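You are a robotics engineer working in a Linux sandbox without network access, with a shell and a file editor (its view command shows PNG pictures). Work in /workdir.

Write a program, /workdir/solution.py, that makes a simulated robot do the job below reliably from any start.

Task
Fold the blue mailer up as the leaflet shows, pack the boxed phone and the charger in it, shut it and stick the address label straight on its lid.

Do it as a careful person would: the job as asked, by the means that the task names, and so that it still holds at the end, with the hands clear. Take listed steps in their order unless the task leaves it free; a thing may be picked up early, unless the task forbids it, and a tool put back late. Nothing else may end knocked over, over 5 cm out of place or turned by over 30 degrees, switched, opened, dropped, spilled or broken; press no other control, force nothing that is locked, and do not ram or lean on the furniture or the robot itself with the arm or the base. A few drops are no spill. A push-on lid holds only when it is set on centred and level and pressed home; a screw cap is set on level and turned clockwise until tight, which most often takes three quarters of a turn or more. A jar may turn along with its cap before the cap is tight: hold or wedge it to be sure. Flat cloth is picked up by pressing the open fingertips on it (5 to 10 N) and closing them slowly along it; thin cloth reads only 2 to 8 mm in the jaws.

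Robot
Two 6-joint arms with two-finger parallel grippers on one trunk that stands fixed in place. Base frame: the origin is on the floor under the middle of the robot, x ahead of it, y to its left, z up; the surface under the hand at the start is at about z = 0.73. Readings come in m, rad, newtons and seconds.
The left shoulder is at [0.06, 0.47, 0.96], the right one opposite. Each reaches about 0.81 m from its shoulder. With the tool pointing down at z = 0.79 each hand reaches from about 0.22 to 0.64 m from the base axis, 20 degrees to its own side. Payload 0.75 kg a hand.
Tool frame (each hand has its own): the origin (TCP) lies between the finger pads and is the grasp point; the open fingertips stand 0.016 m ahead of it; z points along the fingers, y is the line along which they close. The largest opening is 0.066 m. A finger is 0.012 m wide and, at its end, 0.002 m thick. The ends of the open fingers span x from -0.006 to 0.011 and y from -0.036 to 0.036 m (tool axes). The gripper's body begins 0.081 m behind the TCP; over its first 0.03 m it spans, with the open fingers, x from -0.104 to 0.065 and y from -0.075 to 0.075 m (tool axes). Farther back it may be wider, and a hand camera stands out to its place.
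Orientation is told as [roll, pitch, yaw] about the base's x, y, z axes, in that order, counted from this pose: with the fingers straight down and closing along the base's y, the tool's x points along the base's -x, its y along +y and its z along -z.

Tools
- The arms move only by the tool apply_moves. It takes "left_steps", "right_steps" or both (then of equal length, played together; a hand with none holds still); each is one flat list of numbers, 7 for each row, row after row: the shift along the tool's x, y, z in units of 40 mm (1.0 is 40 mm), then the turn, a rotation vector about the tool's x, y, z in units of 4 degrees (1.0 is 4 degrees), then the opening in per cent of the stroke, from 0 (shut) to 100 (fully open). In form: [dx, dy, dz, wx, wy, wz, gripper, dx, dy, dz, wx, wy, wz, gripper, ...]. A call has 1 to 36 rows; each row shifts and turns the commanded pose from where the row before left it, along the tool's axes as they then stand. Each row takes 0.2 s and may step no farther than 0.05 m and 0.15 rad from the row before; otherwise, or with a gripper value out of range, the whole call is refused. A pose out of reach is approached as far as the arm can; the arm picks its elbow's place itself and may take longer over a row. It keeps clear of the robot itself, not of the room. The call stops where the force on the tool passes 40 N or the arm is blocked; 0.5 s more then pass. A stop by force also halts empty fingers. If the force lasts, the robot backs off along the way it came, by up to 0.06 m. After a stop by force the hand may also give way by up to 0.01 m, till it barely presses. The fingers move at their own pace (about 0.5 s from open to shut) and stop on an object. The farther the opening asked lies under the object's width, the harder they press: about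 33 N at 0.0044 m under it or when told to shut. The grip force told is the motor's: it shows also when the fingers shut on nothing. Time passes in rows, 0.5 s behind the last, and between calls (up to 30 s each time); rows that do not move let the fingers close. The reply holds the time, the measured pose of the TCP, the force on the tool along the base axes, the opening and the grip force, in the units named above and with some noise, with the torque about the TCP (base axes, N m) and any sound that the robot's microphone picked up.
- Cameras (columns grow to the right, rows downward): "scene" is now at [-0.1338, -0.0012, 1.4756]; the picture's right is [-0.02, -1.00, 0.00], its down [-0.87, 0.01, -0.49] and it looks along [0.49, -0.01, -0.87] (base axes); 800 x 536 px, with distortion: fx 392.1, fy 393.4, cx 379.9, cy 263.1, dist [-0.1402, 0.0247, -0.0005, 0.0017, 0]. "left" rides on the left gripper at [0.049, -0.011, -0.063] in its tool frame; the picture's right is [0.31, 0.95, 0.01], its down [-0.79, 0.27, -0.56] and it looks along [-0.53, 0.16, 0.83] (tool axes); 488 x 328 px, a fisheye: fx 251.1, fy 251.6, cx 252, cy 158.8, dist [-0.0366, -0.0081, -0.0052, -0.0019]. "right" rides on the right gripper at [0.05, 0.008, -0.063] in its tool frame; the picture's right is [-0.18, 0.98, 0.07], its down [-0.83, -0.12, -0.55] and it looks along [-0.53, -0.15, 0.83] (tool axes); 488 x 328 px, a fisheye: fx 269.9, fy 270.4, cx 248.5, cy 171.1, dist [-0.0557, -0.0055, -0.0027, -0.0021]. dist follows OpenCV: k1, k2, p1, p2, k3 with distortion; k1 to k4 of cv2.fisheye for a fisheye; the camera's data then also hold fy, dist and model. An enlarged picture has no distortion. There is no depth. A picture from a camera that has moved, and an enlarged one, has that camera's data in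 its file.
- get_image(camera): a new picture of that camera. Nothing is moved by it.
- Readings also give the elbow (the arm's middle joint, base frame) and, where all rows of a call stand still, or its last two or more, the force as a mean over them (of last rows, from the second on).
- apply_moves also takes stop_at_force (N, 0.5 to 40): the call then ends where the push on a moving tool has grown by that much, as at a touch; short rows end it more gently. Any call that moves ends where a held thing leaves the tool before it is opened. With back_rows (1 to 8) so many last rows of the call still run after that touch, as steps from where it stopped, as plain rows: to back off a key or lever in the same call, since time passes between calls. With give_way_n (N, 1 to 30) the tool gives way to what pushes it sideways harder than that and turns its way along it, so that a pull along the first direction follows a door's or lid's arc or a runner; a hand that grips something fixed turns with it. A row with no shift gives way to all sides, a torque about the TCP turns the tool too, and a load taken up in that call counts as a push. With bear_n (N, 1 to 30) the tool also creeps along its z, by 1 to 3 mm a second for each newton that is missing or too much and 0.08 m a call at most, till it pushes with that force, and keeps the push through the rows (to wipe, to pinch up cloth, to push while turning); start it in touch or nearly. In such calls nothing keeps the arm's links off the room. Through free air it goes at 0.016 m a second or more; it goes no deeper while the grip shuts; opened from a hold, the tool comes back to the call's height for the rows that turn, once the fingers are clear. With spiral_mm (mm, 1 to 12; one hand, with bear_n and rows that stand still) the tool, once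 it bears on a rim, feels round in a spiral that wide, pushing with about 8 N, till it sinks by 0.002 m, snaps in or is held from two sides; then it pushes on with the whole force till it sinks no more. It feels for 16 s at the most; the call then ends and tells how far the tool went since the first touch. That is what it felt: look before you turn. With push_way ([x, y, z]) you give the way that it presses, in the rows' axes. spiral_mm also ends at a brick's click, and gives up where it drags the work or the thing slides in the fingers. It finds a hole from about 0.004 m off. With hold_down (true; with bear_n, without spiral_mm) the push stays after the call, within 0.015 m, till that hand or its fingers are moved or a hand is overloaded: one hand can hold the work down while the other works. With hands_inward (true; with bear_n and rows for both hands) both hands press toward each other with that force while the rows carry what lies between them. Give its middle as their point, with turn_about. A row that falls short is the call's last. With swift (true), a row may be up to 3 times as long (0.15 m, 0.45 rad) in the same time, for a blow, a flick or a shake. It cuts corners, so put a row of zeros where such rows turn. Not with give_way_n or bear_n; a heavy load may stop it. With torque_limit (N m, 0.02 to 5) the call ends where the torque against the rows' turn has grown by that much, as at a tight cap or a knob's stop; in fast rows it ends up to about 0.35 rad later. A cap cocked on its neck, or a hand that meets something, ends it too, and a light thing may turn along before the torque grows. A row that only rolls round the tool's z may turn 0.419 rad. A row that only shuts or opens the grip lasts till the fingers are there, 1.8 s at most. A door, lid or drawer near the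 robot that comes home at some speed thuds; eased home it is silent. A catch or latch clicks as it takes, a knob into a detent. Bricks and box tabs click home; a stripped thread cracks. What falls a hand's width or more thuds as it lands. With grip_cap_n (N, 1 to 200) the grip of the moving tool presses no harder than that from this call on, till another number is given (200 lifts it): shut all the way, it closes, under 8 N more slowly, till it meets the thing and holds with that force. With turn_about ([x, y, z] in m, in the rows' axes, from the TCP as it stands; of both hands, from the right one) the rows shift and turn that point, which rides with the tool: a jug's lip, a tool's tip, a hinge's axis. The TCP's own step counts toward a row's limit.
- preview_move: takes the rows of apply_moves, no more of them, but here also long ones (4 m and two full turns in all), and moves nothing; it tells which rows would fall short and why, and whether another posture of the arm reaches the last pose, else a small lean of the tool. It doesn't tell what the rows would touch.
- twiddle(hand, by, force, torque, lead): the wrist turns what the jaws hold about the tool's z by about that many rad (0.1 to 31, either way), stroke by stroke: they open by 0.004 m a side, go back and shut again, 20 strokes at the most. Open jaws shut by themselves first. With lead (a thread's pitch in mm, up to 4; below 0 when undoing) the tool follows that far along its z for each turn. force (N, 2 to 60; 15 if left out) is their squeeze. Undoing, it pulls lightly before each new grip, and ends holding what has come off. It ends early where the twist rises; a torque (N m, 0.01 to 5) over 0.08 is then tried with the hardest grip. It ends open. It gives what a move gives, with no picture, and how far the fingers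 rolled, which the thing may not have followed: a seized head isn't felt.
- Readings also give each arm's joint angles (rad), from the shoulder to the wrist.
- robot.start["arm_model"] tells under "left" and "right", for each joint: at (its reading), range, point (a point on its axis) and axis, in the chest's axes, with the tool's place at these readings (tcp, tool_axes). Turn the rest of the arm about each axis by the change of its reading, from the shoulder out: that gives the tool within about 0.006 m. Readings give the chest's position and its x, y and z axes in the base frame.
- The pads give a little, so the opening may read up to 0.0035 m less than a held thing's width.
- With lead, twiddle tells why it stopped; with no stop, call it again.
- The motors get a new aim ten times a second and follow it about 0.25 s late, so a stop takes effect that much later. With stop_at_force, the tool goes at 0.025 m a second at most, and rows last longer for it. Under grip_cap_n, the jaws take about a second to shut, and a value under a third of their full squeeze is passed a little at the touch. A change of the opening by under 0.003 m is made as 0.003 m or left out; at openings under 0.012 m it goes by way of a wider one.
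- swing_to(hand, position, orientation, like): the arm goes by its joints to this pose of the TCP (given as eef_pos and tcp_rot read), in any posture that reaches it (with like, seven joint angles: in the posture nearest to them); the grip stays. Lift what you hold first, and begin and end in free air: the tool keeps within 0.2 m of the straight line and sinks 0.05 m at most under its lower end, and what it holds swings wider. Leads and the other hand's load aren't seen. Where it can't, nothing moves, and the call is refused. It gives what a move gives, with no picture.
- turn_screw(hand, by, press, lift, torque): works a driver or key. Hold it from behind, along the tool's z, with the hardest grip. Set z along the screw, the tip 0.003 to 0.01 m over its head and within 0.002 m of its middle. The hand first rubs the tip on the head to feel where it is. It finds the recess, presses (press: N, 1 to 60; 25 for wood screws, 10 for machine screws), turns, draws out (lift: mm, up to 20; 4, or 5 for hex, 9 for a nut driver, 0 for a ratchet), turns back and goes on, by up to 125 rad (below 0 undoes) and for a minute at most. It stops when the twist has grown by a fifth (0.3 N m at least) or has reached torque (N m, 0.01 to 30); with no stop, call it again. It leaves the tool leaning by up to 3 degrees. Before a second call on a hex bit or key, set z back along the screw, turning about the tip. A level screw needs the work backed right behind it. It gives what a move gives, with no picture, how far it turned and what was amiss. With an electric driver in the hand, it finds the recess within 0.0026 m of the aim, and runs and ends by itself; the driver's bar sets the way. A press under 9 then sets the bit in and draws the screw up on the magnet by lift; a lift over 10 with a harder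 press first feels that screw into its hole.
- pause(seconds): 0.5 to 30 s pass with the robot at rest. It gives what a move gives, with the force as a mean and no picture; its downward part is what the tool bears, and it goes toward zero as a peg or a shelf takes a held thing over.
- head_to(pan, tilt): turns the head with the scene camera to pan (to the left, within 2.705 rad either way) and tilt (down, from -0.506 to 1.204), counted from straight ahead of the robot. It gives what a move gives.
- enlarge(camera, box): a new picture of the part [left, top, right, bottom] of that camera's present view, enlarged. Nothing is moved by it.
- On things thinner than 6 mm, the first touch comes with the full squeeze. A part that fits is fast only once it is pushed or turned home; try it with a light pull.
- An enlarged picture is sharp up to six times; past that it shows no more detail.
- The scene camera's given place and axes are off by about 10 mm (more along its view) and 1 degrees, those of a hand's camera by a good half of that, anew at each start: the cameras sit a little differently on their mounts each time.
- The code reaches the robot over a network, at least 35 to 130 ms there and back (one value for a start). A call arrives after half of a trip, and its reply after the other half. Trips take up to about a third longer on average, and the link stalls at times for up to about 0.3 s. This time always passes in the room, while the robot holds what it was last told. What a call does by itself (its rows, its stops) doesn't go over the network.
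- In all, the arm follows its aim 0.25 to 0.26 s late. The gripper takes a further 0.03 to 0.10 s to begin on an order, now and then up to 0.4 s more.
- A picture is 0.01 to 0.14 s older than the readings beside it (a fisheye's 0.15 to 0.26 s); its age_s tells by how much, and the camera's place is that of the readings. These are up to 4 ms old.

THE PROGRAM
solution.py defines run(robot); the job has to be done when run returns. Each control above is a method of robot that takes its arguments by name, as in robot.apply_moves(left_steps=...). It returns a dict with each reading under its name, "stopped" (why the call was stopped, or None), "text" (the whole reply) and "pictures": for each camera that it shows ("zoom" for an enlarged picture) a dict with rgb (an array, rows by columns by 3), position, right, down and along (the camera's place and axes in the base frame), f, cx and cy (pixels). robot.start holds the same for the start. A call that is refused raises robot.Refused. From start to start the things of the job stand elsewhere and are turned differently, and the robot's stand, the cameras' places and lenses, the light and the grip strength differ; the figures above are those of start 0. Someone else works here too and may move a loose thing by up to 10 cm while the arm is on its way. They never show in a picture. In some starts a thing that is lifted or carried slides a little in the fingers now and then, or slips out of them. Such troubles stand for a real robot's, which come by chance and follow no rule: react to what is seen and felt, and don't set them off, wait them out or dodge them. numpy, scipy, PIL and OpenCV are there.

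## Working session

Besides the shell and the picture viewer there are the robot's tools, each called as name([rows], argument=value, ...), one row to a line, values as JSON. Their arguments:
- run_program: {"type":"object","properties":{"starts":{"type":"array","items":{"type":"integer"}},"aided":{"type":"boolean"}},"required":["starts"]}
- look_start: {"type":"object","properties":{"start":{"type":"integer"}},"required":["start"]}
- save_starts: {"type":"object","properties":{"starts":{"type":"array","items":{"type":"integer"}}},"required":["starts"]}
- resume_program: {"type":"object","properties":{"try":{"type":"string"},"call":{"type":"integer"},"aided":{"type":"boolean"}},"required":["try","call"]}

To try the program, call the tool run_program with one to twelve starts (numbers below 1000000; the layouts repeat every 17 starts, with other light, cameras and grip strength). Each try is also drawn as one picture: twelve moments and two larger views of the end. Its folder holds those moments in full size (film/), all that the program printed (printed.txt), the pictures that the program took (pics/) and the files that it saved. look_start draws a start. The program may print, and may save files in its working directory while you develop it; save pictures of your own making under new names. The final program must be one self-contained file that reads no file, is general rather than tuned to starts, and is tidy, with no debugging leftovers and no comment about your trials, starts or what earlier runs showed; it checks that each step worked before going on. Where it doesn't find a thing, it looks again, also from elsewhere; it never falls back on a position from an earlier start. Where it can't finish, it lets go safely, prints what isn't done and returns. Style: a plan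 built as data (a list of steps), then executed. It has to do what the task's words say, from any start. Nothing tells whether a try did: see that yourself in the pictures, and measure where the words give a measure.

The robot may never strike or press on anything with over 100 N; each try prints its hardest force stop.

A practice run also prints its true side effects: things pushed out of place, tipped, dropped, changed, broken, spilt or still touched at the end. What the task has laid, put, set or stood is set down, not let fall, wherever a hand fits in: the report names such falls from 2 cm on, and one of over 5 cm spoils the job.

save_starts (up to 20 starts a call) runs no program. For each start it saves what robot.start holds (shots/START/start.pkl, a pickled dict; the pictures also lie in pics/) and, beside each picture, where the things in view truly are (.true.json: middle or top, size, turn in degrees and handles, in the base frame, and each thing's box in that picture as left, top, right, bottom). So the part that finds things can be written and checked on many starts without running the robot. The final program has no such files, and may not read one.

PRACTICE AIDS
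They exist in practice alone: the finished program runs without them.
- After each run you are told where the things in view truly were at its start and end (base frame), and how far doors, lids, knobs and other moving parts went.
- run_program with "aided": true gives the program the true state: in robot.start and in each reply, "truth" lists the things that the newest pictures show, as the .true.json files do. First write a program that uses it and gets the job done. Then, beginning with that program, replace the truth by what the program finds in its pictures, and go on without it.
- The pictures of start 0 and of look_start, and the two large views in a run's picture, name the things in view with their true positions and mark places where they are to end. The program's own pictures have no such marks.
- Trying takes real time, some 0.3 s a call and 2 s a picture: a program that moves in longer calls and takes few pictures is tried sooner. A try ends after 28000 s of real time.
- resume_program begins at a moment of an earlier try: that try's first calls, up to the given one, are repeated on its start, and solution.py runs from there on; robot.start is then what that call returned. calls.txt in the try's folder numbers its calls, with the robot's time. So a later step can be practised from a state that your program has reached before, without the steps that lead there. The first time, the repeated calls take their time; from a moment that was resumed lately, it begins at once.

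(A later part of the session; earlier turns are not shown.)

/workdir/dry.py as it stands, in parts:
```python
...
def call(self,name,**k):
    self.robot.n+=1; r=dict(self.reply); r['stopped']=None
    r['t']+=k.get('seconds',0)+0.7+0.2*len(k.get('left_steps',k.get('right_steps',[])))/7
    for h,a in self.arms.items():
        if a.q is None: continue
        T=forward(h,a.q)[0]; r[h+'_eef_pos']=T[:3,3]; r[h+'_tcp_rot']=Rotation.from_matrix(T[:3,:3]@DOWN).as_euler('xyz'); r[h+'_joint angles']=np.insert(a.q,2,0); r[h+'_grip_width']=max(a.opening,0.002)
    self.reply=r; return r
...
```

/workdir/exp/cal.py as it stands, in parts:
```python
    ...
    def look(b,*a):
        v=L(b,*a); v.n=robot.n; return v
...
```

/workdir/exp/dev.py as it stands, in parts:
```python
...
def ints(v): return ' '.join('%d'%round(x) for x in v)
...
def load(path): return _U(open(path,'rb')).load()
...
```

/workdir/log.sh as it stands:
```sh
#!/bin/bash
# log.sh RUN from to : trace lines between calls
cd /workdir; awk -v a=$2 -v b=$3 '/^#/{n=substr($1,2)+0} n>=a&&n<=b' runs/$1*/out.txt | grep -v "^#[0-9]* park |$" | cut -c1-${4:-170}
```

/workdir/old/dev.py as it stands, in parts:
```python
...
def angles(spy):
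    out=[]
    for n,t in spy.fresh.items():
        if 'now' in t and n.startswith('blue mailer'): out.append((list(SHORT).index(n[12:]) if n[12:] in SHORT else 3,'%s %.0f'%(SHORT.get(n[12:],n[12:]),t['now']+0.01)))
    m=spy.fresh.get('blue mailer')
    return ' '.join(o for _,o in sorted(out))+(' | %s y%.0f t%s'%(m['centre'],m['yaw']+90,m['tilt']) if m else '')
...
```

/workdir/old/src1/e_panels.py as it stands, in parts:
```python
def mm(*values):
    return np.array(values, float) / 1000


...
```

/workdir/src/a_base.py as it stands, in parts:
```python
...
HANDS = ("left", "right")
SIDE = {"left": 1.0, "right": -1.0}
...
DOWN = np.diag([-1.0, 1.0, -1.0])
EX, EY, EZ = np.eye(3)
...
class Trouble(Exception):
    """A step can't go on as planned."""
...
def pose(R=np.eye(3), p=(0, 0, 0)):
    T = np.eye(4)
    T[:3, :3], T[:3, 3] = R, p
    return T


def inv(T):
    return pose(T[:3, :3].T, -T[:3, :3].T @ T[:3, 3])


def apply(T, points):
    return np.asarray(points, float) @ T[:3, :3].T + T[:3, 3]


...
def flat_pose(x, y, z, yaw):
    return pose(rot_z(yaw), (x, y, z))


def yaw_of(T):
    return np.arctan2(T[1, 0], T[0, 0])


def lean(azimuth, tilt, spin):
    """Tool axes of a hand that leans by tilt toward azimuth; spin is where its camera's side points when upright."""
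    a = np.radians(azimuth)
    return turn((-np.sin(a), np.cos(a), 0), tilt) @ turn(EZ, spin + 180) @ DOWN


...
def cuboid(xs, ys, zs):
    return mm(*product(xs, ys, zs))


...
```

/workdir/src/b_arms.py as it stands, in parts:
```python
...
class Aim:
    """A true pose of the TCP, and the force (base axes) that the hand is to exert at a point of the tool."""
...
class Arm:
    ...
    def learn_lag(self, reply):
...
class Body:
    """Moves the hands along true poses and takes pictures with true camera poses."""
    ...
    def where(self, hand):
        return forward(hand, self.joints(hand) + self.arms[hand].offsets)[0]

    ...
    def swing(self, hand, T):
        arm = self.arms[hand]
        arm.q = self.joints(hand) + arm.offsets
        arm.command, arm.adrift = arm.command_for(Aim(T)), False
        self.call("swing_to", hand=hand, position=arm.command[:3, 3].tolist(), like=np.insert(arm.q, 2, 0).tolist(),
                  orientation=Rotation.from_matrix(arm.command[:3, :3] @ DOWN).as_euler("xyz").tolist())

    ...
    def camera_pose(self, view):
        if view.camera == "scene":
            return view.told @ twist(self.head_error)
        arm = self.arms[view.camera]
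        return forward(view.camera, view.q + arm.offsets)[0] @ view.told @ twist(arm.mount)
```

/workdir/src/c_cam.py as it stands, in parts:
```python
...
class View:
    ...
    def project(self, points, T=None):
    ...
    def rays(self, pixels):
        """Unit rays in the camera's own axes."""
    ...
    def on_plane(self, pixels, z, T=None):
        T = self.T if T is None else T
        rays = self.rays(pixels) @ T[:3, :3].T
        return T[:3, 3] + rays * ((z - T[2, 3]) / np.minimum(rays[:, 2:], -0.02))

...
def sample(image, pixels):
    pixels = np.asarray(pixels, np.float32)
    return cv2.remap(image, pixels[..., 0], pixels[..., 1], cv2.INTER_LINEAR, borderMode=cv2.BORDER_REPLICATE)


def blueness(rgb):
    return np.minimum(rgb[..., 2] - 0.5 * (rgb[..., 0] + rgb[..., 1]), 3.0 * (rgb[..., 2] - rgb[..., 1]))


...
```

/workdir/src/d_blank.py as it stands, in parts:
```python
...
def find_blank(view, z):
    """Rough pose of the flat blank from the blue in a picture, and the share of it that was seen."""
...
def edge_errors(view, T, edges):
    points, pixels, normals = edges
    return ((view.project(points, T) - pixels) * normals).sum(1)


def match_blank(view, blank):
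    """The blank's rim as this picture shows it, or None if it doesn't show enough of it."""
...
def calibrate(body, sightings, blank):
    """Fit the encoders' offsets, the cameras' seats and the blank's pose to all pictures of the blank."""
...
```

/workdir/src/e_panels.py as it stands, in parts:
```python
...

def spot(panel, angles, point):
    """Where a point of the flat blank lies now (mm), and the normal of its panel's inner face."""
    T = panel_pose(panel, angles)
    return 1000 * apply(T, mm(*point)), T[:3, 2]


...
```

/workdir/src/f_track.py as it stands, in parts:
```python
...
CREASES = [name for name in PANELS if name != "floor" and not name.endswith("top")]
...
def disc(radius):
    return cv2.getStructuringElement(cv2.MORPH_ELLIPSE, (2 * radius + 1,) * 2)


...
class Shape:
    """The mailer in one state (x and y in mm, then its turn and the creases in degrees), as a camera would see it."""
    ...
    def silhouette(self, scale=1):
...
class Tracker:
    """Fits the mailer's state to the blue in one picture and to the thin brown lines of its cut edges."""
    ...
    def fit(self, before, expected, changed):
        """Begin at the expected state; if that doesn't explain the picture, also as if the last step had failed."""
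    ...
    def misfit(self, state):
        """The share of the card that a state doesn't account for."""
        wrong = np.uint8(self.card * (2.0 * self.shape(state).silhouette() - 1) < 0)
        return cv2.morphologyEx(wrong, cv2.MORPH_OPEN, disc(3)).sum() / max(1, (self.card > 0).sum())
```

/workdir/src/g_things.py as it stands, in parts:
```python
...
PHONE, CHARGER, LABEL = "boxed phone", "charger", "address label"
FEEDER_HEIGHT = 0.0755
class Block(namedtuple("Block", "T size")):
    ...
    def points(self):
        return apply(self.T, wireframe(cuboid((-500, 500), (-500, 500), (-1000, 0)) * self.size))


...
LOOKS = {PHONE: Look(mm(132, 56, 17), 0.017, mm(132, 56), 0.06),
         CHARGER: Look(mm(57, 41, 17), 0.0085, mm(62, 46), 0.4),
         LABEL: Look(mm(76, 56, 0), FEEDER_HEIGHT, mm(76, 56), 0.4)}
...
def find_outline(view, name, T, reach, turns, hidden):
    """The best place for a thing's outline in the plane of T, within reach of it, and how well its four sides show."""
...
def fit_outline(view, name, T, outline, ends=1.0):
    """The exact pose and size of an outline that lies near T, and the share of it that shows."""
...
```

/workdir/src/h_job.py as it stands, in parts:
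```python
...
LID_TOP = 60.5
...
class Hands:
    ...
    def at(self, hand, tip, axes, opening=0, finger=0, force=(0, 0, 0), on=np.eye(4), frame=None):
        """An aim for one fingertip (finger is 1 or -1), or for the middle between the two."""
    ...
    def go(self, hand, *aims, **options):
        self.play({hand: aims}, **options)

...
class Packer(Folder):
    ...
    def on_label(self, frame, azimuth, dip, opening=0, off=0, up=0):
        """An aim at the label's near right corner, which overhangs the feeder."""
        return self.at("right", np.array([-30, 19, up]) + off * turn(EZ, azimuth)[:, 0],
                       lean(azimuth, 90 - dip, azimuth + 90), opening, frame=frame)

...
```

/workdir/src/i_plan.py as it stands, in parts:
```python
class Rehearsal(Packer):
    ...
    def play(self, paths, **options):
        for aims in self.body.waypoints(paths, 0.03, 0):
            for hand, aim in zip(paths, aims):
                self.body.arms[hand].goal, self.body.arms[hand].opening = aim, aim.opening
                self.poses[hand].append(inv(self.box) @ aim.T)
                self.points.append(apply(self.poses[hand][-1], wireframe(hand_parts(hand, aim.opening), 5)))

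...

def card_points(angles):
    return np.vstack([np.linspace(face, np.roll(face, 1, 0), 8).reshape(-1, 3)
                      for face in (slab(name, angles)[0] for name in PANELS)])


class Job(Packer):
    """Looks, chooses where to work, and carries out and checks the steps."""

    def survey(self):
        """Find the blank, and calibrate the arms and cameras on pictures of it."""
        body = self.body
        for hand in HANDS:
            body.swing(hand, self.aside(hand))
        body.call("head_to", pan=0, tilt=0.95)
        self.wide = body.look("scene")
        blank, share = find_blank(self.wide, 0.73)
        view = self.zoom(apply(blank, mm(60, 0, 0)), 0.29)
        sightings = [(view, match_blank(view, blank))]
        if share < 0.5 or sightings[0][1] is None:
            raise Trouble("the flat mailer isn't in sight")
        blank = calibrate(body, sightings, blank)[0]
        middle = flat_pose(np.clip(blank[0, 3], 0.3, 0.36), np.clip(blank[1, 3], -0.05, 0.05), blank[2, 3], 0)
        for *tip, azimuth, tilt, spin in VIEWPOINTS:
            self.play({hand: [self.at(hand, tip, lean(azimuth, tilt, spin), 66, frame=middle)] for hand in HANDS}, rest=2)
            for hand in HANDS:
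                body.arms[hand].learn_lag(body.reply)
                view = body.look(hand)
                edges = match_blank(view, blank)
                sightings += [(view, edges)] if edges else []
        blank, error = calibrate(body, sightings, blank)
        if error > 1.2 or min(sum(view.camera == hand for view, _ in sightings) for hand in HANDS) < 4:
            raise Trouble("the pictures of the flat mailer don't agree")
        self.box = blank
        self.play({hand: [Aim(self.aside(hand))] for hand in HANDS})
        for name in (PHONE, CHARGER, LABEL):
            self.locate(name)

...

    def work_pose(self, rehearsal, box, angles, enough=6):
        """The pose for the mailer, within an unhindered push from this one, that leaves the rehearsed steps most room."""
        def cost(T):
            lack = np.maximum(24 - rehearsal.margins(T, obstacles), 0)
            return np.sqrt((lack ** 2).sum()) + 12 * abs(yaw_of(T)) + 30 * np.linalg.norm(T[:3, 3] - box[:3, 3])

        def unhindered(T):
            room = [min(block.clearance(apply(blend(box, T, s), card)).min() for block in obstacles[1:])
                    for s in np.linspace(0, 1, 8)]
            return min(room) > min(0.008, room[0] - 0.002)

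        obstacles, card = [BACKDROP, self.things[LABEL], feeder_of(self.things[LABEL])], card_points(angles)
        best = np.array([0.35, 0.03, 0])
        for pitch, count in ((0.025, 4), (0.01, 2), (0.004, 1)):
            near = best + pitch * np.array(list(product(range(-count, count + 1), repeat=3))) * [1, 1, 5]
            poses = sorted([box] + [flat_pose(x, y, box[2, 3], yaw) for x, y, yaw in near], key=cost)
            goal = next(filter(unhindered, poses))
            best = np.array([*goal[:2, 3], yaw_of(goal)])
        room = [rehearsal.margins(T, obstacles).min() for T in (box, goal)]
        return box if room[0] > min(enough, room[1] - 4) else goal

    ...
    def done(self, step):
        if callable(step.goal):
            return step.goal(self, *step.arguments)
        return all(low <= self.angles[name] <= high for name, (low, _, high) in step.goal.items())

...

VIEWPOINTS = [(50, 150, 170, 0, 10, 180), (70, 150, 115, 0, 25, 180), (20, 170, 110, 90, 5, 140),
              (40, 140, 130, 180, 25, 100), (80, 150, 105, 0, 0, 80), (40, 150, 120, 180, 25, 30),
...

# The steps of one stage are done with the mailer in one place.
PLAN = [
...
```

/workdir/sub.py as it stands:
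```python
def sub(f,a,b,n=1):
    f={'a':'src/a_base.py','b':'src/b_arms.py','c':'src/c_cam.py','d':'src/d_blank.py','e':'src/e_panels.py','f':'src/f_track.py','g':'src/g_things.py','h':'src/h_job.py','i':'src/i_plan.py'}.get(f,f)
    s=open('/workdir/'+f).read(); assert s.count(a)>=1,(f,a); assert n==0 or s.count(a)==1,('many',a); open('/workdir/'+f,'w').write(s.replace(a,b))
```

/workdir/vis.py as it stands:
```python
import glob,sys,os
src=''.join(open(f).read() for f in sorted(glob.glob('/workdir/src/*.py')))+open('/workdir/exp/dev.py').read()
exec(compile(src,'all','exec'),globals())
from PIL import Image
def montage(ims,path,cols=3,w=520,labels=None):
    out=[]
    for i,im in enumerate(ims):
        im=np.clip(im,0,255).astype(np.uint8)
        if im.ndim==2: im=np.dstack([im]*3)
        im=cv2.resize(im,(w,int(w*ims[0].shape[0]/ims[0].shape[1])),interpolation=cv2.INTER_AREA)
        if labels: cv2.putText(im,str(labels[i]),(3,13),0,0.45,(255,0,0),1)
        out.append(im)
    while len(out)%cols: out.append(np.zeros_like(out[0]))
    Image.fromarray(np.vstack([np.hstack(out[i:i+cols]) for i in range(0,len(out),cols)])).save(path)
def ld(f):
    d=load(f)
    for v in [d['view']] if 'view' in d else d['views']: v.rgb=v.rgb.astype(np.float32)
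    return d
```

View /workdir/pics/m.png

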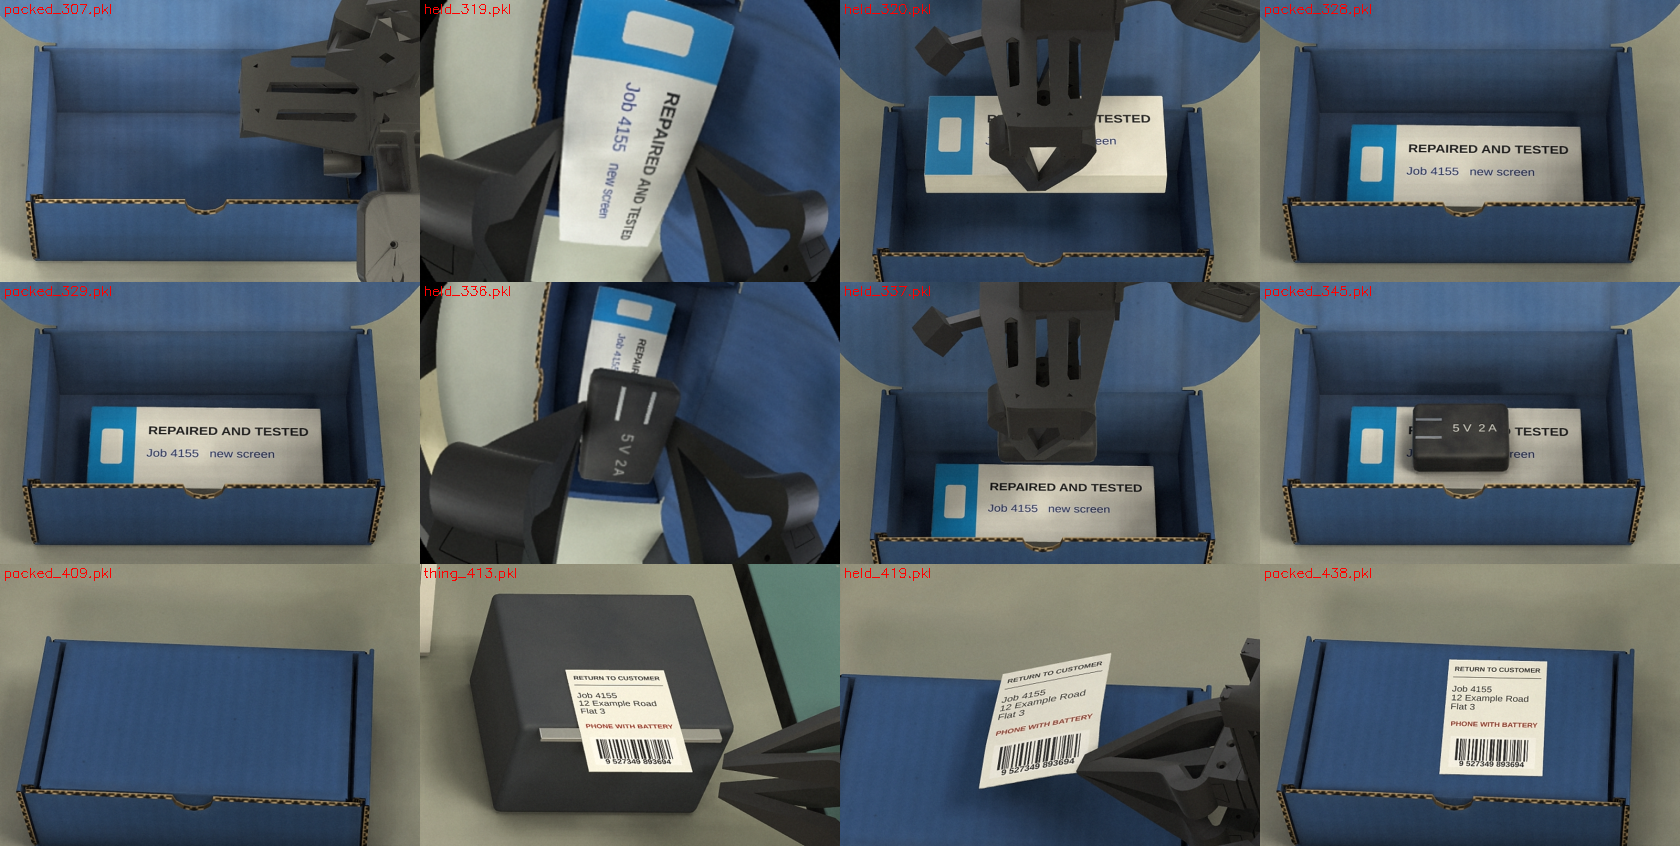

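```bash
cd /workdir && cat > t2.py <<'EOF'
__name__='x'; exec(open('/workdir/tr1.py').read())
for f in sorted(glob.glob('runs/059_start*/packed_*.pkl')):
    d=ld(f); v=d['view']; hid=np.zeros(v.size[::-1]); o=f[9:]
    for n,z in ((PHONE,3),(CHARGER,20),(LABEL,LID_TOP-75.5)):
        L=LOOKS[n]; T0=d['box']@flat_pose(0,0,z/1000+L.height,0)
        T,s=find_outline(v,n,T0,(0.03,0.06),np.arange(-90,90,3),hid); T2,sz,sh=fit_outline(v,n,T,L.outline); E=inv(d['box'])@T2
        o+=' | %s s%.2f sh%.2f %s %.1f'%(n[:5],s,sh,ints(E[:2,3]*1000),np.degrees(yaw_of(E)))
    print(o)
for f in sorted(glob.glob('runs/059_start*/held_*.pkl')):
    d=ld(f); v=d['view']; n=d['name']; L=LOOKS[n]; hid=np.zeros(v.size[::-1]); t=d['truth'][n]
    if v.camera!='scene': continue
    if n==LABEL:
        job=load('runs/059_start8/ck_20.pkl')[0]; T0=d['hands']['right'][0]@inv(job.on_label(np.eye(4),109,0).T); turns=np.arange(-20,21,2)
    else: T0=d['box']@flat_pose(-.002,0,0.083+L.height,np.pi/2); turns=np.arange(-10,11,2)
    T,s=find_outline(v,n,T0,(0.03,0.02),turns,hid)
    for ends in (1,0):
        T2,sz,sh=fit_outline(v,n,T,L.outline,ends); E=inv(T0)@T2
        print(f[9:],n,'s%.2f sh%.2f'%(s,sh),E[:2,3]*1000,'%.1f'%np.degrees(yaw_of(E)),sz*1000,apply(inv(d['box']),t['centre'])*1000,t['yaw'],t['tilt'],np.degrees(yaw_of(d['box'])))
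EOF
python3 t2.py; tail -32 runs/059_start8/out.txt | cut -c1-200; cat runs/068_start10/out.txt | tail -5; cat cal2.py
```

```text
start13/packed_355.pkl | boxed s0.80 sh0.70 1 -3 -90.9 | charg s0.36 sh0.47 9 -60 -90.5 | addre s0.47 sh0.47 -20 -51 -2.0
start13/packed_369.pkl | boxed s0.87 sh0.87 1 10 -90.9 | charg s0.19 sh0.37 -14 64 88.7 | addre s0.30 sh0.50 -27 28 -91.1
start13/packed_388.pkl | boxed s0.87 sh0.92 1 26 -90.5 | charg s0.15 sh0.23 -15 59 -90.7 | addre s0.31 sh0.53 -27 34 -90.6
start13/packed_400.pkl | boxed s0.90 sh0.85 1 9 -90.5 | charg s0.15 sh0.28 -15 59 -91.8 | addre s0.32 sh0.48 -27 32 -90.8
start13/packed_414.pkl | boxed s0.91 sh0.85 1 9 -90.5 | charg s0.15 sh0.22 -15 56 89.3 | addre s0.31 sh0.53 -27 29 -90.7
start8/packed_307.pkl | boxed s0.76 sh0.90 6 14 -90.2 | charg s0.43 sh0.45 30 -55 79.3 | addre s0.33 sh0.38 -16 -48 -1.0
start8/packed_328.pkl | boxed s0.92 sh0.93 2 -2 -90.8 | charg s0.42 sh0.58 -12 -51 89.8 | addre s0.55 sh0.72 -27 -2 -91.0
start8/packed_329.pkl | boxed s0.91 sh0.93 2 -2 -90.8 | charg s0.42 sh0.58 -12 -42 89.7 | addre s0.56 sh0.75 -27 -2 -90.9
start8/packed_345.pkl | boxed s0.80 sh0.90 6 -2 -90.5 | charg s0.85 sh0.73 8 1 0.1 | addre s0.56 sh0.75 -23 0 -90.5
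start8/packed_409.pkl | boxed s0.58 sh0.73 17 -54 0.4 | charg s0.26 sh0.35 -10 -55 -90.1 | addre s0.33 sh0.43 -14 -55 -0.7
start8/packed_438.pkl | boxed s0.74 sh0.72 17 -15 1.0 | charg s0.33 sh0.50 -12 -54 -89.7 | addre s1.00 sh1.00 3 -19 1.2
start13/held_380.pkl boxed phone s0.67 sh0.68 [2.  1.9] -3.4 [132.5  58.6] [  3.3   5.4 100. ] 87.0 28 -0.415179417746238
start13/held_380.pkl boxed phone s0.67 sh0.72 [2.  1.9] -3.4 [132.4  58.4] [  3.3   5.4 100. ] 87.0 28 -0.415179417746238
start8/held_320.pkl boxed phone s0.70 sh0.75 [-1.5  8.4] -0.2 [131.6  55.7] [-0.8 -1.2 94.4] -90.0 0 -4.1045853341326465e-10
start8/held_320.pkl boxed phone s0.70 sh0.73 [-1.5  8.5] -0.2 [131.6  55.6] [-0.8 -1.2 94.4] -90.0 0 -4.1045853341326465e-10
start8/held_337.pkl charger s0.57 sh0.75 [-0.1  2.4] -0.7 [61.2 39.2] [-1.7 -2.7 94.4] -90.0 0 0.2583361764695011
start8/held_337.pkl charger s0.57 sh0.73 [0.1 2.4] -0.8 [61.6 39.3] [-1.7 -2.7 94.4] -90.0 0 0.2583361764695011
start8/held_419.pkl address label s0.56 sh0.75 [ 1.5 -0.3] -2.0 [72.7 53.9] [  1.8 -17.9  94.4] -92.0 22 -2.5473902871827776
start8/held_419.pkl address label s0.56 sh0.73 [ 1.6 -0.3] -2.5 [73.2 53.9] [  1.8 -17.9  94.4] -92.0 22 -2.5473902871827776
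#405 leave_lid L[-26 46 72] e[2 1 2] F[-1 2 -4] g0.0 |
#406 let_go L[-27 65 122] e[0 0 2] F[4 -5 -1] g0.0 |
#407 park |
#408 see {'lid': 89, 'flap': None} 
STEP 20 stick the address label on call 408 t 1023
#410 park |
#411 peel R[124 -404 75] e[-2 -1 0] F[-3 1 3] g20.9 |
#413 locate address label 
#414 peel R[130 -382 74] e[-3 -3 -2] F[-3 0 2] g20.9 |
#415 peel R[131 -382 76] e[-2 -3 0] F[-6 -4 12] g0.4 |
#416 peel R[132 -380 115] e[-1 -1 0] F[4 0 -3] g0.0 | lab(506 -302 832 y1 t19)
#417 peel R[133 -381 146] e[0 -2 0] F[3 -1 -4] g0.0 | lab(507 -303 862 y1 t19)
#418 lay_label R[-30 -36 105] e[-1 -1 0] F[0 -2 2] g0.0 | lab(360 46 823 y-2 t22)
#420 lay_label L[1 39 74] e[0 0 4] F[1 -1 2] g41.0 |
#421 lay_label L[-1 39 61] e[-2 0 1] F[1 0 6] g40.7 | L91 T89
#422 lay_label R[-30 -37 72] e[-1 -2 -1] F[-1 -3 3] g0.0 | lab(360 47 796 y-3 t11)
#423 lay_label L[1 1 61] e[0 -1 1] F[2 -3 11] g40.7 | lab(360 47 794 y-2 t17)
#424 lay_label R[-29 -36 73] e[0 -1 1] F[-2 -1 5] g9.4 |
#425 lay_label R[-37 -61 72] e[1 -1 -1] F[1 3 -4] g10.1 | lab(360 46 787 y-1 t3)
#426 lay_label R[-42 -105 129] e[-1 -1 -2] F[0 -1 -4] g10.1 |
#427 park |
#428 lay_label L[1 0 77] e[0 -2 2] F[-1 0 -3] g41.0 |
#429 lay_label L[1 -18 78] e[0 -2 4] F[-1 0 -3] g20.2 |
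#430 lay_label L[-1 -17 78] e[-2 -1 4] F[-1 1 -4] g60.1 |
#431 lay_label L[1 -37 77] e[0 -1 2] F[0 1 -3] g20.2 |
#432 lay_label L[1 -37 79] e[0 -1 4] F[0 0 -4] g60.1 |
#433 lay_label L[2 4 78] e[1 0 3] F[-1 0 -3] g20.5 |
#434 lay_label L[3 3 79] e[2 -1 4] F[0 1 -4] g60.5 |
#435 let_go L[4 2 138] e[3 0 3] F[0 1 -3] g60.5 |
#436 park |
#437 see {} 
END 21 call 438 t 1094
30
#51 survey L[-55 392 240] e[1 0 1] F[0 0 -2] g65.9 R[14 -445 240] e[0 0 1] F[1 0 -3] g65.9 |
#53 locate boxed phone 
#55 locate charger 
#57 locate address label 
exec(open('/workdir/vis.py').read())
class R: start=None
for run in sorted(glob.glob('/workdir/runs/068_*')):
    d=load(run+'/sight1.pkl'); S=d['s']; m=d['truth']['blue mailer']
    idx=[-1]+[(v.n-5)//3 for v,e in S[1:]]; idx=np.array(idx); idx[1:]-=idx[1]
    print(run[-8:],len(S),[ (k,sum(idx==k)) for k in range(15) if sum(idx==k)<2])
    for name,sel in (('8',range(8)),('15',range(15)),('8+ABC',range(11)),('8+FG',[*range(8),13,14])):
        b=Body(R); s=[x for x,i in zip(S,idx) if i<0 or i in sel]; B,e=calibrate(b,s,d['blank'])
        errs=[]
        for v,ed in S[1:]:
            T=inv(B)@b.camera_pose(v); x=least_squares(lambda x:edge_errors(v,T@twist(x),ed),np.zeros(6),x_scale=0.01).x
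            tip=apply(inv(v.told@twist(b.arms[v.camera].mount)),mm(0,0,16)); errs.append(1000*(apply(T@twist(x),tip)-apply(T,tip)))
        errs=np.array(errs); old=idx[1:]<8
        print('  %6s e%.2f'%(name,e),(B[:3,3]-m['centre']+[0,0,.0015])*1000,'yaw %.1f'%(np.degrees(yaw_of(B))-m['yaw']-90),'rms old',np.sqrt((errs[old]**2).mean(0)),'new',np.sqrt((errs[~old]**2).mean(0)),np.degrees(b.arms['left'].offsets),np.degrees(b.arms['right'].offsets))
```

```bash
cd /workdir && ./log.sh 059_start13 355 392 | cut -c1-220; python3 - <<'EOF'
exec(open('/workdir/vis.py').read())
class R: start=None
d=load('runs/068_start10/sight1.pkl'); S=d['s']; b=Body(R); b.head_error=d['head']
B,e=calibrate(b,S,d['blank']); print(e)
for v,ed in S: print(v.camera,getattr(v,'n',0),len(ed[0]),'%.1f'%np.median(np.abs(edge_errors(v,inv(B)@b.camera_pose(v),ed))),end=' | ')
EOF
```

```text
#356 move_mailer R[-21 -77 21] e[1 -4 1] F[3 -2 11] g8.2 | box(376 -9 721 y-1 t0)
#357 see {} 
#358 release R[-9 -89 21] e[0 -2 1] F[-1 0 -2] g20.4 |
#359 release R[-25 -89 88] e[0 -2 0] F[4 5 -2] g20.4 |
#361 pick L[163 266 54] e[1 0 -1] F[1 0 2] g66.0 |
#362 locate boxed phone 
#363 pick L[166 265 18] e[4 -1 13] F[-12 5 19] g65.6 | ph(543 254 729 y178 t1)
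#364 pick L[174 271 19] e[12 5 14] F[-6 5 16] g0.0 | ph(546 240 728 y178 t0)
pack the boxed phone: the left hand has no hold on the boxed phone
#365 release L[175 268 19] e[11 1 14] F[-2 2 15] g13.9 | ph(545 242 728 y178 t0)
#366 release L[165 269 74] e[2 3 -1] F[-1 0 -3] g13.9 | ph(542 243 728 y179 t0)
#368 see {} 
#371 pick L[165 266 53] e[3 1 -2] F[2 -1 2] g63.6 |
#372 locate boxed phone 
#373 pick L[166 254 54] e[1 0 -1] F[0 0 2] g63.6 |
#374 locate boxed phone 
#375 pick L[169 244 15] e[4 -10 10] F[-5 -2 12] g66.0 | ph(544 232 742 y179 t33)
#376 pick L[167 250 5] e[3 -4 0] F[-2 0 4] g54.7 | ph(546 245 740 y176 t27)
#377 pick L[166 251 39] e[1 -3 -1] F[5 -2 -4] g54.7 | ph(544 246 774 y176 t28)
#378 pack L[-2 1 85] e[0 1 -3] F[-5 9 0] g54.7 | ph(379 -4 822 y87 t28)
#381 pack L[-1 -4 23] e[0 1 -5] F[-2 3 -1] g54.7 | ph(380 -9 760 y87 t28)
#382 pack L[0 -6 8] e[1 0 0] F[-6 8 4] g54.7 | box(379 -10 722 y1 t0) ph(380 -10 744 y87 t28)
#383 pack L[0 -6 8] e[1 -1 0] F[1 -2 3] g60.5 | F86 B85 ph(381 -11 738 y88 t14)
#384 pack L[-3 -1 21] e[-2 4 -7] F[-1 0 -5] g62.2 | box(376 -5 735 y1 t1) ph(379 -6 751 y88 t13)
#385 pack L[-4 -4 86] e[0 1 -4] F[-1 1 -4] g62.2 | box(376 -9 800 y1 t1) ph(378 -9 816 y88 t14)
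   TEXT 386 heard: thud
#386 park | F89 B89 L-35 box(382 -5 721 y6 t0) ph(362 213 863 y89 t20)
#387 see {} 
#389 park | ph(343 214 861 y95 t20)
   TEXT 390 heard: thud
#390 pick L[188 229 53] e[1 1 -2] F[0 0 3] g66.0 | ph(498 247 728 y152 t0)
#391 locate boxed phone 
#392 pick L[146 238 54] e[2 0 -1] F[2 -1 2] g66.0 |
0.8756424067491337
scene 5 204 0.2 | left 7 65 0.6 | right 8 134 1.6 | left 10 68 1.0 | right 11 124 3.1 | left 13 114 0.5 | right 14 158 1.7 | left 16 153 0.5 | right 17 166 1.6 | left 19 168 0.3 | right 20 187 3.4 | left 22 156 0.6 | right 23 142 0.8 | left 25 159 0.5 | right 26 180 2.2 | left 28 129 0.5 | right 29 144 3.1 | left 31 195 0.6 | right 32 146 4.2 | left 34 176 0.6 | right 35 37 47.5 | left 37 213 0.6 | right 38 175 2.9 | left 40 112 0.9 | left 43 127 0.9 | right 44 148 5.0 | left 46 159 0.6 | right 47 177 3.4 | left 49 115 0.7 | right 50 76 3.6 | 
```

```bash
cd /workdir && cat ed; cat lib.py | head -30; cat last.sh log.sh; ls runs | tail -8
```

```text
#!/bin/bash
cd /workdir; (echo "from sub import sub"; cat) | python3 -
import glob,pickle,json,sys
for _f in sorted(glob.glob('/workdir/src/*.py')): exec(compile(open(_f).read(),_f,'exec'))
exec(open('/workdir/exp/dev.py').read())
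def shot(s):
    r=pickle.load(open(f'/workdir/shots/{s}/start.pkl','rb')); T={}
    for c in ('scene','left','right'):
        for t in json.load(open(f'/workdir/shots/{s}/pics/000_{c}.true.json'))['things']: T[t['name']]=t
    return r,T
def pic(path):
    d=json.load(open(path[:-4]+'.json')); d['rgb']=cv2.imread(path)[...,::-1]; return View(d)
#!/bin/bash
cd /workdir; d=$(ls -dt runs/* | head -1); echo $d; cat $d/out.txt | cut -c1-${1:-230}
#!/bin/bash
# log.sh RUN from to : trace lines between calls
cd /workdir; awk -v a=$2 -v b=$3 '/^#/{n=substr($1,2)+0} n>=a&&n<=b' runs/$1*/out.txt | grep -v "^#[0-9]* park |$" | cut -c1-${4:-170}
066_start14
067_start14
068_start10
068_start13
068_start14
068_start15
068_start5
068_start6
```

```bash
cd /workdir && mkdir -p old/src_068 && cp src/* old/src_068/ && cp exp/truth.py old/truth_stubs.py && mv src/i_plan.py src/j_plan.py && cat sub.py && cat > src/i_look.py <<'EOF'


class Looker(Packer):
    """Finds the things in the pictures and checks what the hands have done."""

    VIEWPOINTS = [(50, 150, 170, 0, 10, 180), (70, 150, 115, 0, 25, 180), (20, 170, 110, 90, 5, 140),
                  (40, 140, 130, 180, 25, 100), (80, 150, 105, 0, 0, 80), (40, 150, 120, 180, 25, 30),
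                  (0, 140, 110, 30, 30, 90), (0, 130, 120, 100, 15, 200)]

    def __init__(self, body):
        super().__init__(body)
        self.wide = self.other_blue = self.seen = None

    def aside(self, hand):
        return Aim(pose(DOWN, (0.26, 0.42 * SIDE[hand], 0.99)))

    def zoom(self, middle, half):
        pixel = self.wide.project(middle)
        half = np.array([1, 0.67]) * half * self.wide.f[0] / np.linalg.norm(middle - self.wide.T[:3, 3])
        pixel = np.clip(pixel, half, self.wide.size - half)
        return self.body.look("scene", [*pixel - half, *pixel + half])

    def sight_blank(self):
        """The flat blank's rough pose, and the head's picture of it with the rim that shows there."""
        for pan, tilt in ((0, 0.95), (0.25, 0.85), (-0.25, 0.85)):
            self.body.call("head_to", pan=pan, tilt=tilt)
            self.wide = self.body.look("scene")
            blank, share = find_blank(self.wide, 0.73)
            view = self.zoom(apply(blank, mm(60, 0, 0)), 0.29)
            edges = match_blank(view, blank)
            if share > 0.5 and edges:
                return blank, (view, edges)
        raise Trouble("the flat mailer isn't in sight")

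    def survey(self):
        """Find the blank, and calibrate the arms and cameras on pictures of it."""
        body = self.body
        for hand in HANDS:
            body.swing(hand, self.aside(hand).T)
        blank, first = self.sight_blank()
        blank, sightings = calibrate(body, [first], blank)
        middle = flat_pose(np.clip(blank[0, 3], 0.3, 0.36), np.clip(blank[1, 3], -0.05, 0.05), blank[2, 3], 0)
        for *tip, azimuth, tilt, spin in self.VIEWPOINTS:
            self.play({hand: [self.at(hand, tip, lean(azimuth, tilt, spin), 66, frame=middle)] for hand in HANDS}, rest=2)
            for hand in HANDS:
                body.arms[hand].learn_lag(body.reply)
                view = body.look(hand)
                sightings.append((view, match_blank(view, blank)))
        self.play({hand: [self.aside(hand)] for hand in HANDS})
        view = self.zoom(apply(blank, mm(60, 0, 0)), 0.29)
        blank, sightings = calibrate(body, sightings + [(view, match_blank(view, blank))], blank)
        cameras = [view.camera for view, _ in sightings]
        if cameras.count("scene") < 2 or min(map(cameras.count, HANDS)) < 5:
            raise Trouble("the pictures of the flat mailer don't agree")
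        self.box, self.seen, self.wide.T = blank, mailer_state(blank, self.angles), body.camera_pose(self.wide)
        card = cv2.dilate(Shape(self.seen, blank[2, 3], self.wide).silhouette(), disc(3))
        self.other_blue = cv2.dilate(np.uint8((blueness(self.wide.rgb) > 0.1 * self.wide.rgb[..., 2] + 4) & (card == 0)), disc(1))

    def tracker(self):
        pixels = self.wide.project(apply(self.box, card_points(self.angles)))
        view = self.zoom(self.wide.on_plane((pixels.min(0) + pixels.max(0)) / 2, self.box[2, 3])[0], 0.27)
        grid = np.stack(np.meshgrid(*(np.arange(0.5, size, 2) for size in view.size)), -1)
        other_blue = sample(self.other_blue, self.wide.project(apply(view.T, view.rays(grid))).reshape(grid.shape))
        other_blue = (cv2.resize(other_blue, tuple(view.size)) > 0) | cover(view, [self.things[PHONE].points()])
        contents = apply(self.box, cuboid((-35, 35), (-70, 70), (10, 35)))
        return Tracker(view, self.box[2, 3], view.hidden | cover(view, [PLATFORM_EDGE, contents]), other_blue)

    def see(self, *changed):
        """Find the mailer's pose and the angles of its creases anew."""
        for attempt in range(3):
            if attempt == 2:
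                for hand in set(HANDS) - self.grips.keys():
                    self.go(hand, self.aside(hand))
            tracker, expected = self.tracker(), mailer_state(self.box, self.angles)
            state = tracker.fit(self.seen, expected, changed)
            self.box = flat_pose(*state[:2] / 1000, self.box[2, 3], np.radians(state[2]))
            if np.hypot(*(state - expected)[:2]) < 25 and tracker.misfit(state) < 0.035 + 0.02 * attempt:
                self.angles.update(zip(CREASES, state[3:]))
                self.angles.update({hand + " inner": 180 for hand in HANDS if self.angles[hand + " outer"] > 82})
                self.seen = mailer_state(self.box, self.angles)
                return
        raise Trouble("the mailer doesn't look as it should")

    def recognise_near(self, view, name, thing, reach=0.012, least=0.6):
        foot = flat_pose(*thing.T[:2, 3], self.box[2, 3], yaw_of(thing.T))
        return recognise(view, name, foot, (reach, reach), 10, least)

    def locate(self, name):
        """Look for a thing beside the mailer: from the head, and failing that from the hand."""
        hand, table = "right" if name == LABEL else "left", pose(p=self.box[2, 3] * EZ)
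        area = table @ pose(p=(0.44, 0.27 * SIDE[hand], 0))
        self.go(hand, self.aside(hand))
        thing = recognise(self.zoom(area[:3, 3], 0.33), name, area, (0.25, 0.3), 90, 0.4)
        thing = thing and self.recognise_near(self.zoom(thing.T[:3, 3], 0.12), name, thing)
        for x, y in ((270, 330), (410, 380), (540, 330), (540, 180), (410, 220), (270, 200)):
            if not thing:
                self.go(hand, self.at(hand, (x, y, 170), lean(0, 0, 180), 66, frame=table), rest=2)
                thing = recognise(self.body.look(hand), name, table @ pose(p=mm(x + 20, y * SIDE[hand], 0)), (0.12, 0.15), 90)
        if not thing:
            raise Trouble(f"the {name} isn't in sight")
        self.things[name] = thing

    def close_in(self, hand, name, approach):
        """Bring the hand up to a thing, and anew if the thing has been moved meanwhile."""
        unmoved = False
        for _ in range(5):
            before = self.things[name]
            path = approach(before)
            self.go(hand, *path, rest=2)
            view = self.zoom(before.T[:3, 3], 0.12) if name == LABEL else self.body.look(hand)
            thing = self.recognise_near(view, name, before, least=0.5)
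            if thing or unmoved:
                self.things[name] = thing or before
                return self.things[name]
            self.go(hand, path[0])
            self.locate(name)
            unmoved = np.abs(self.things[name].points() - before.points()).max() < 0.006
        raise Trouble(f"the {name} doesn't stay put")

    def shows(self, name, foot, reach, turn_range):
        """A thing's pose against the expected one, if the head sees it there, though maybe partly hidden."""
        thing = recognise(self.zoom(apply(foot, LOOKS[name].height * EZ), 0.12), name, foot, reach, turn_range, 0.42)
        return thing and thing._replace(T=inv(foot) @ thing.T)

    def slipped(self, name, level):
        """How far (mm) to the left of the mailer's middle the held thing hangs."""
        thing = self.shows(name, self.box @ flat_pose(0, 0, level / 1000, np.pi / 2), (0.04, 0.015), 9)
        return 1000 * thing.T[0, 3] if thing and name == PHONE else 0

    def packed(self, name, level):
        return bool(self.shows(name, self.box @ flat_pose(0, 0, level / 1000, np.pi / 2), (0.05, 0.02), 90))

    def straightened(self, frame, azimuth):
        """Where to aim so that the label comes to lie in this frame, however it sits in the fingers."""
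        held = self.body.where("right") @ inv(self.on_label(pose(p=FEEDER_HEIGHT * EZ), azimuth, 0).T)
        label = self.shows(LABEL, held, (0.02, 0.02), 24)
        if not label:
            raise Trouble("the label isn't in the fingers")
        return frame @ inv(flat_pose(*label.T[:2, 3], 0, yaw_of(label.T)))

    def labelled(self):
        label = self.shows(LABEL, self.box @ self.LABEL_PLACE @ pose(p=-FEEDER_HEIGHT * EZ), (0.015, 0.04), 15)
        return bool(label) and abs(yaw_of(label.T)) < np.radians(8)
EOF
python3 - <<'EOF'
import re
p='src/j_plan.py'; s=open(p).read()
a=s.index('    def survey(self):'); b=s.index('    def work_pose(')
s=s[:a]+s[b:]
s=s.replace('class Job(Packer):\n    """Looks, chooses','class Job(Looker):\n    """Chooses')
a=s.index('VIEWPOINTS = ['); b=s.index('# The steps of one stage')
s=s[:a]+s[b:]
a=s.index('def card_points'); b=s.index('class Job')
cp=s[a:b]; s=s[:a]+s[b:]
open(p,'w').write(s)
e=open('src/e_panels.py').read()
e=e.replace('def spot(panel',cp+'def spot(panel'); open('src/e_panels.py','w').write(e)
EOF
```

```text
def sub(f,a,b,n=1):
    f={'a':'src/a_base.py','b':'src/b_arms.py','c':'src/c_cam.py','d':'src/d_blank.py','e':'src/e_panels.py','f':'src/f_track.py','g':'src/g_things.py','h':'src/h_job.py','i':'src/i_plan.py'}.get(f,f)
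    s=open('/workdir/'+f).read(); assert s.count(a)>=1,(f,a); assert n==0 or s.count(a)==1,('many',a); open('/workdir/'+f,'w').write(s.replace(a,b))
```

```bash
cd /workdir && ls src && wc -l src/i_look.py src/j_plan.py && grep -n "def \|^class " src/j_plan.py && grep -n "def card_points" src/*.py; sed -n '/def slide/,/def on_label/p' src/h_job.py | head -5
```

```text
a_base.py
b_arms.py
c_cam.py
d_blank.py
e_panels.py
f_track.py
g_things.py
h_job.py
i_look.py
j_plan.py
  143 src/i_look.py
  201 src/j_plan.py
  344 total
3:class Rehearsal(Packer):
6:    def __init__(self, job, steps):
26:    def play(self, paths, **options):
33:    def wait(self, seconds):
36:    def gripped(self, hand, what, low=1, high=4):
39:    def pick(self, name):
42:    def slipped(self, name):
45:    def peel(self):
48:    def straightened(self, frame):
51:    def margins(self, box, obstacles):
63:class Job(Looker):
66:    def work_pose(self, rehearsal, box, angles, enough=6):
68:        def cost(T):
72:        def unhindered(T):
87:    def make_room(self, steps):
99:    def swept(self):
112:    def clear_table(self):
114:        def lack(name, shift):
136:    def stand_clear(self):
146:    def set_down(self, hand):
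153:    def done(self, step):
158:    def carry_out(self, step, following):
175:class Step(namedtuple("Step", "name action arguments goal")):
178:    def expected(self):
src/e_panels.py:58:def card_points(angles):
    def slide(self, name, goal):
        """Press two fingertips on a thing and slide it over the table."""
        def tips(place, z, force=(0, 0, 0)):
            return self.at("left", (0, 0, z), lean(azimuth, tilt, 100), 24, force=force, frame=pose(p=place))
```

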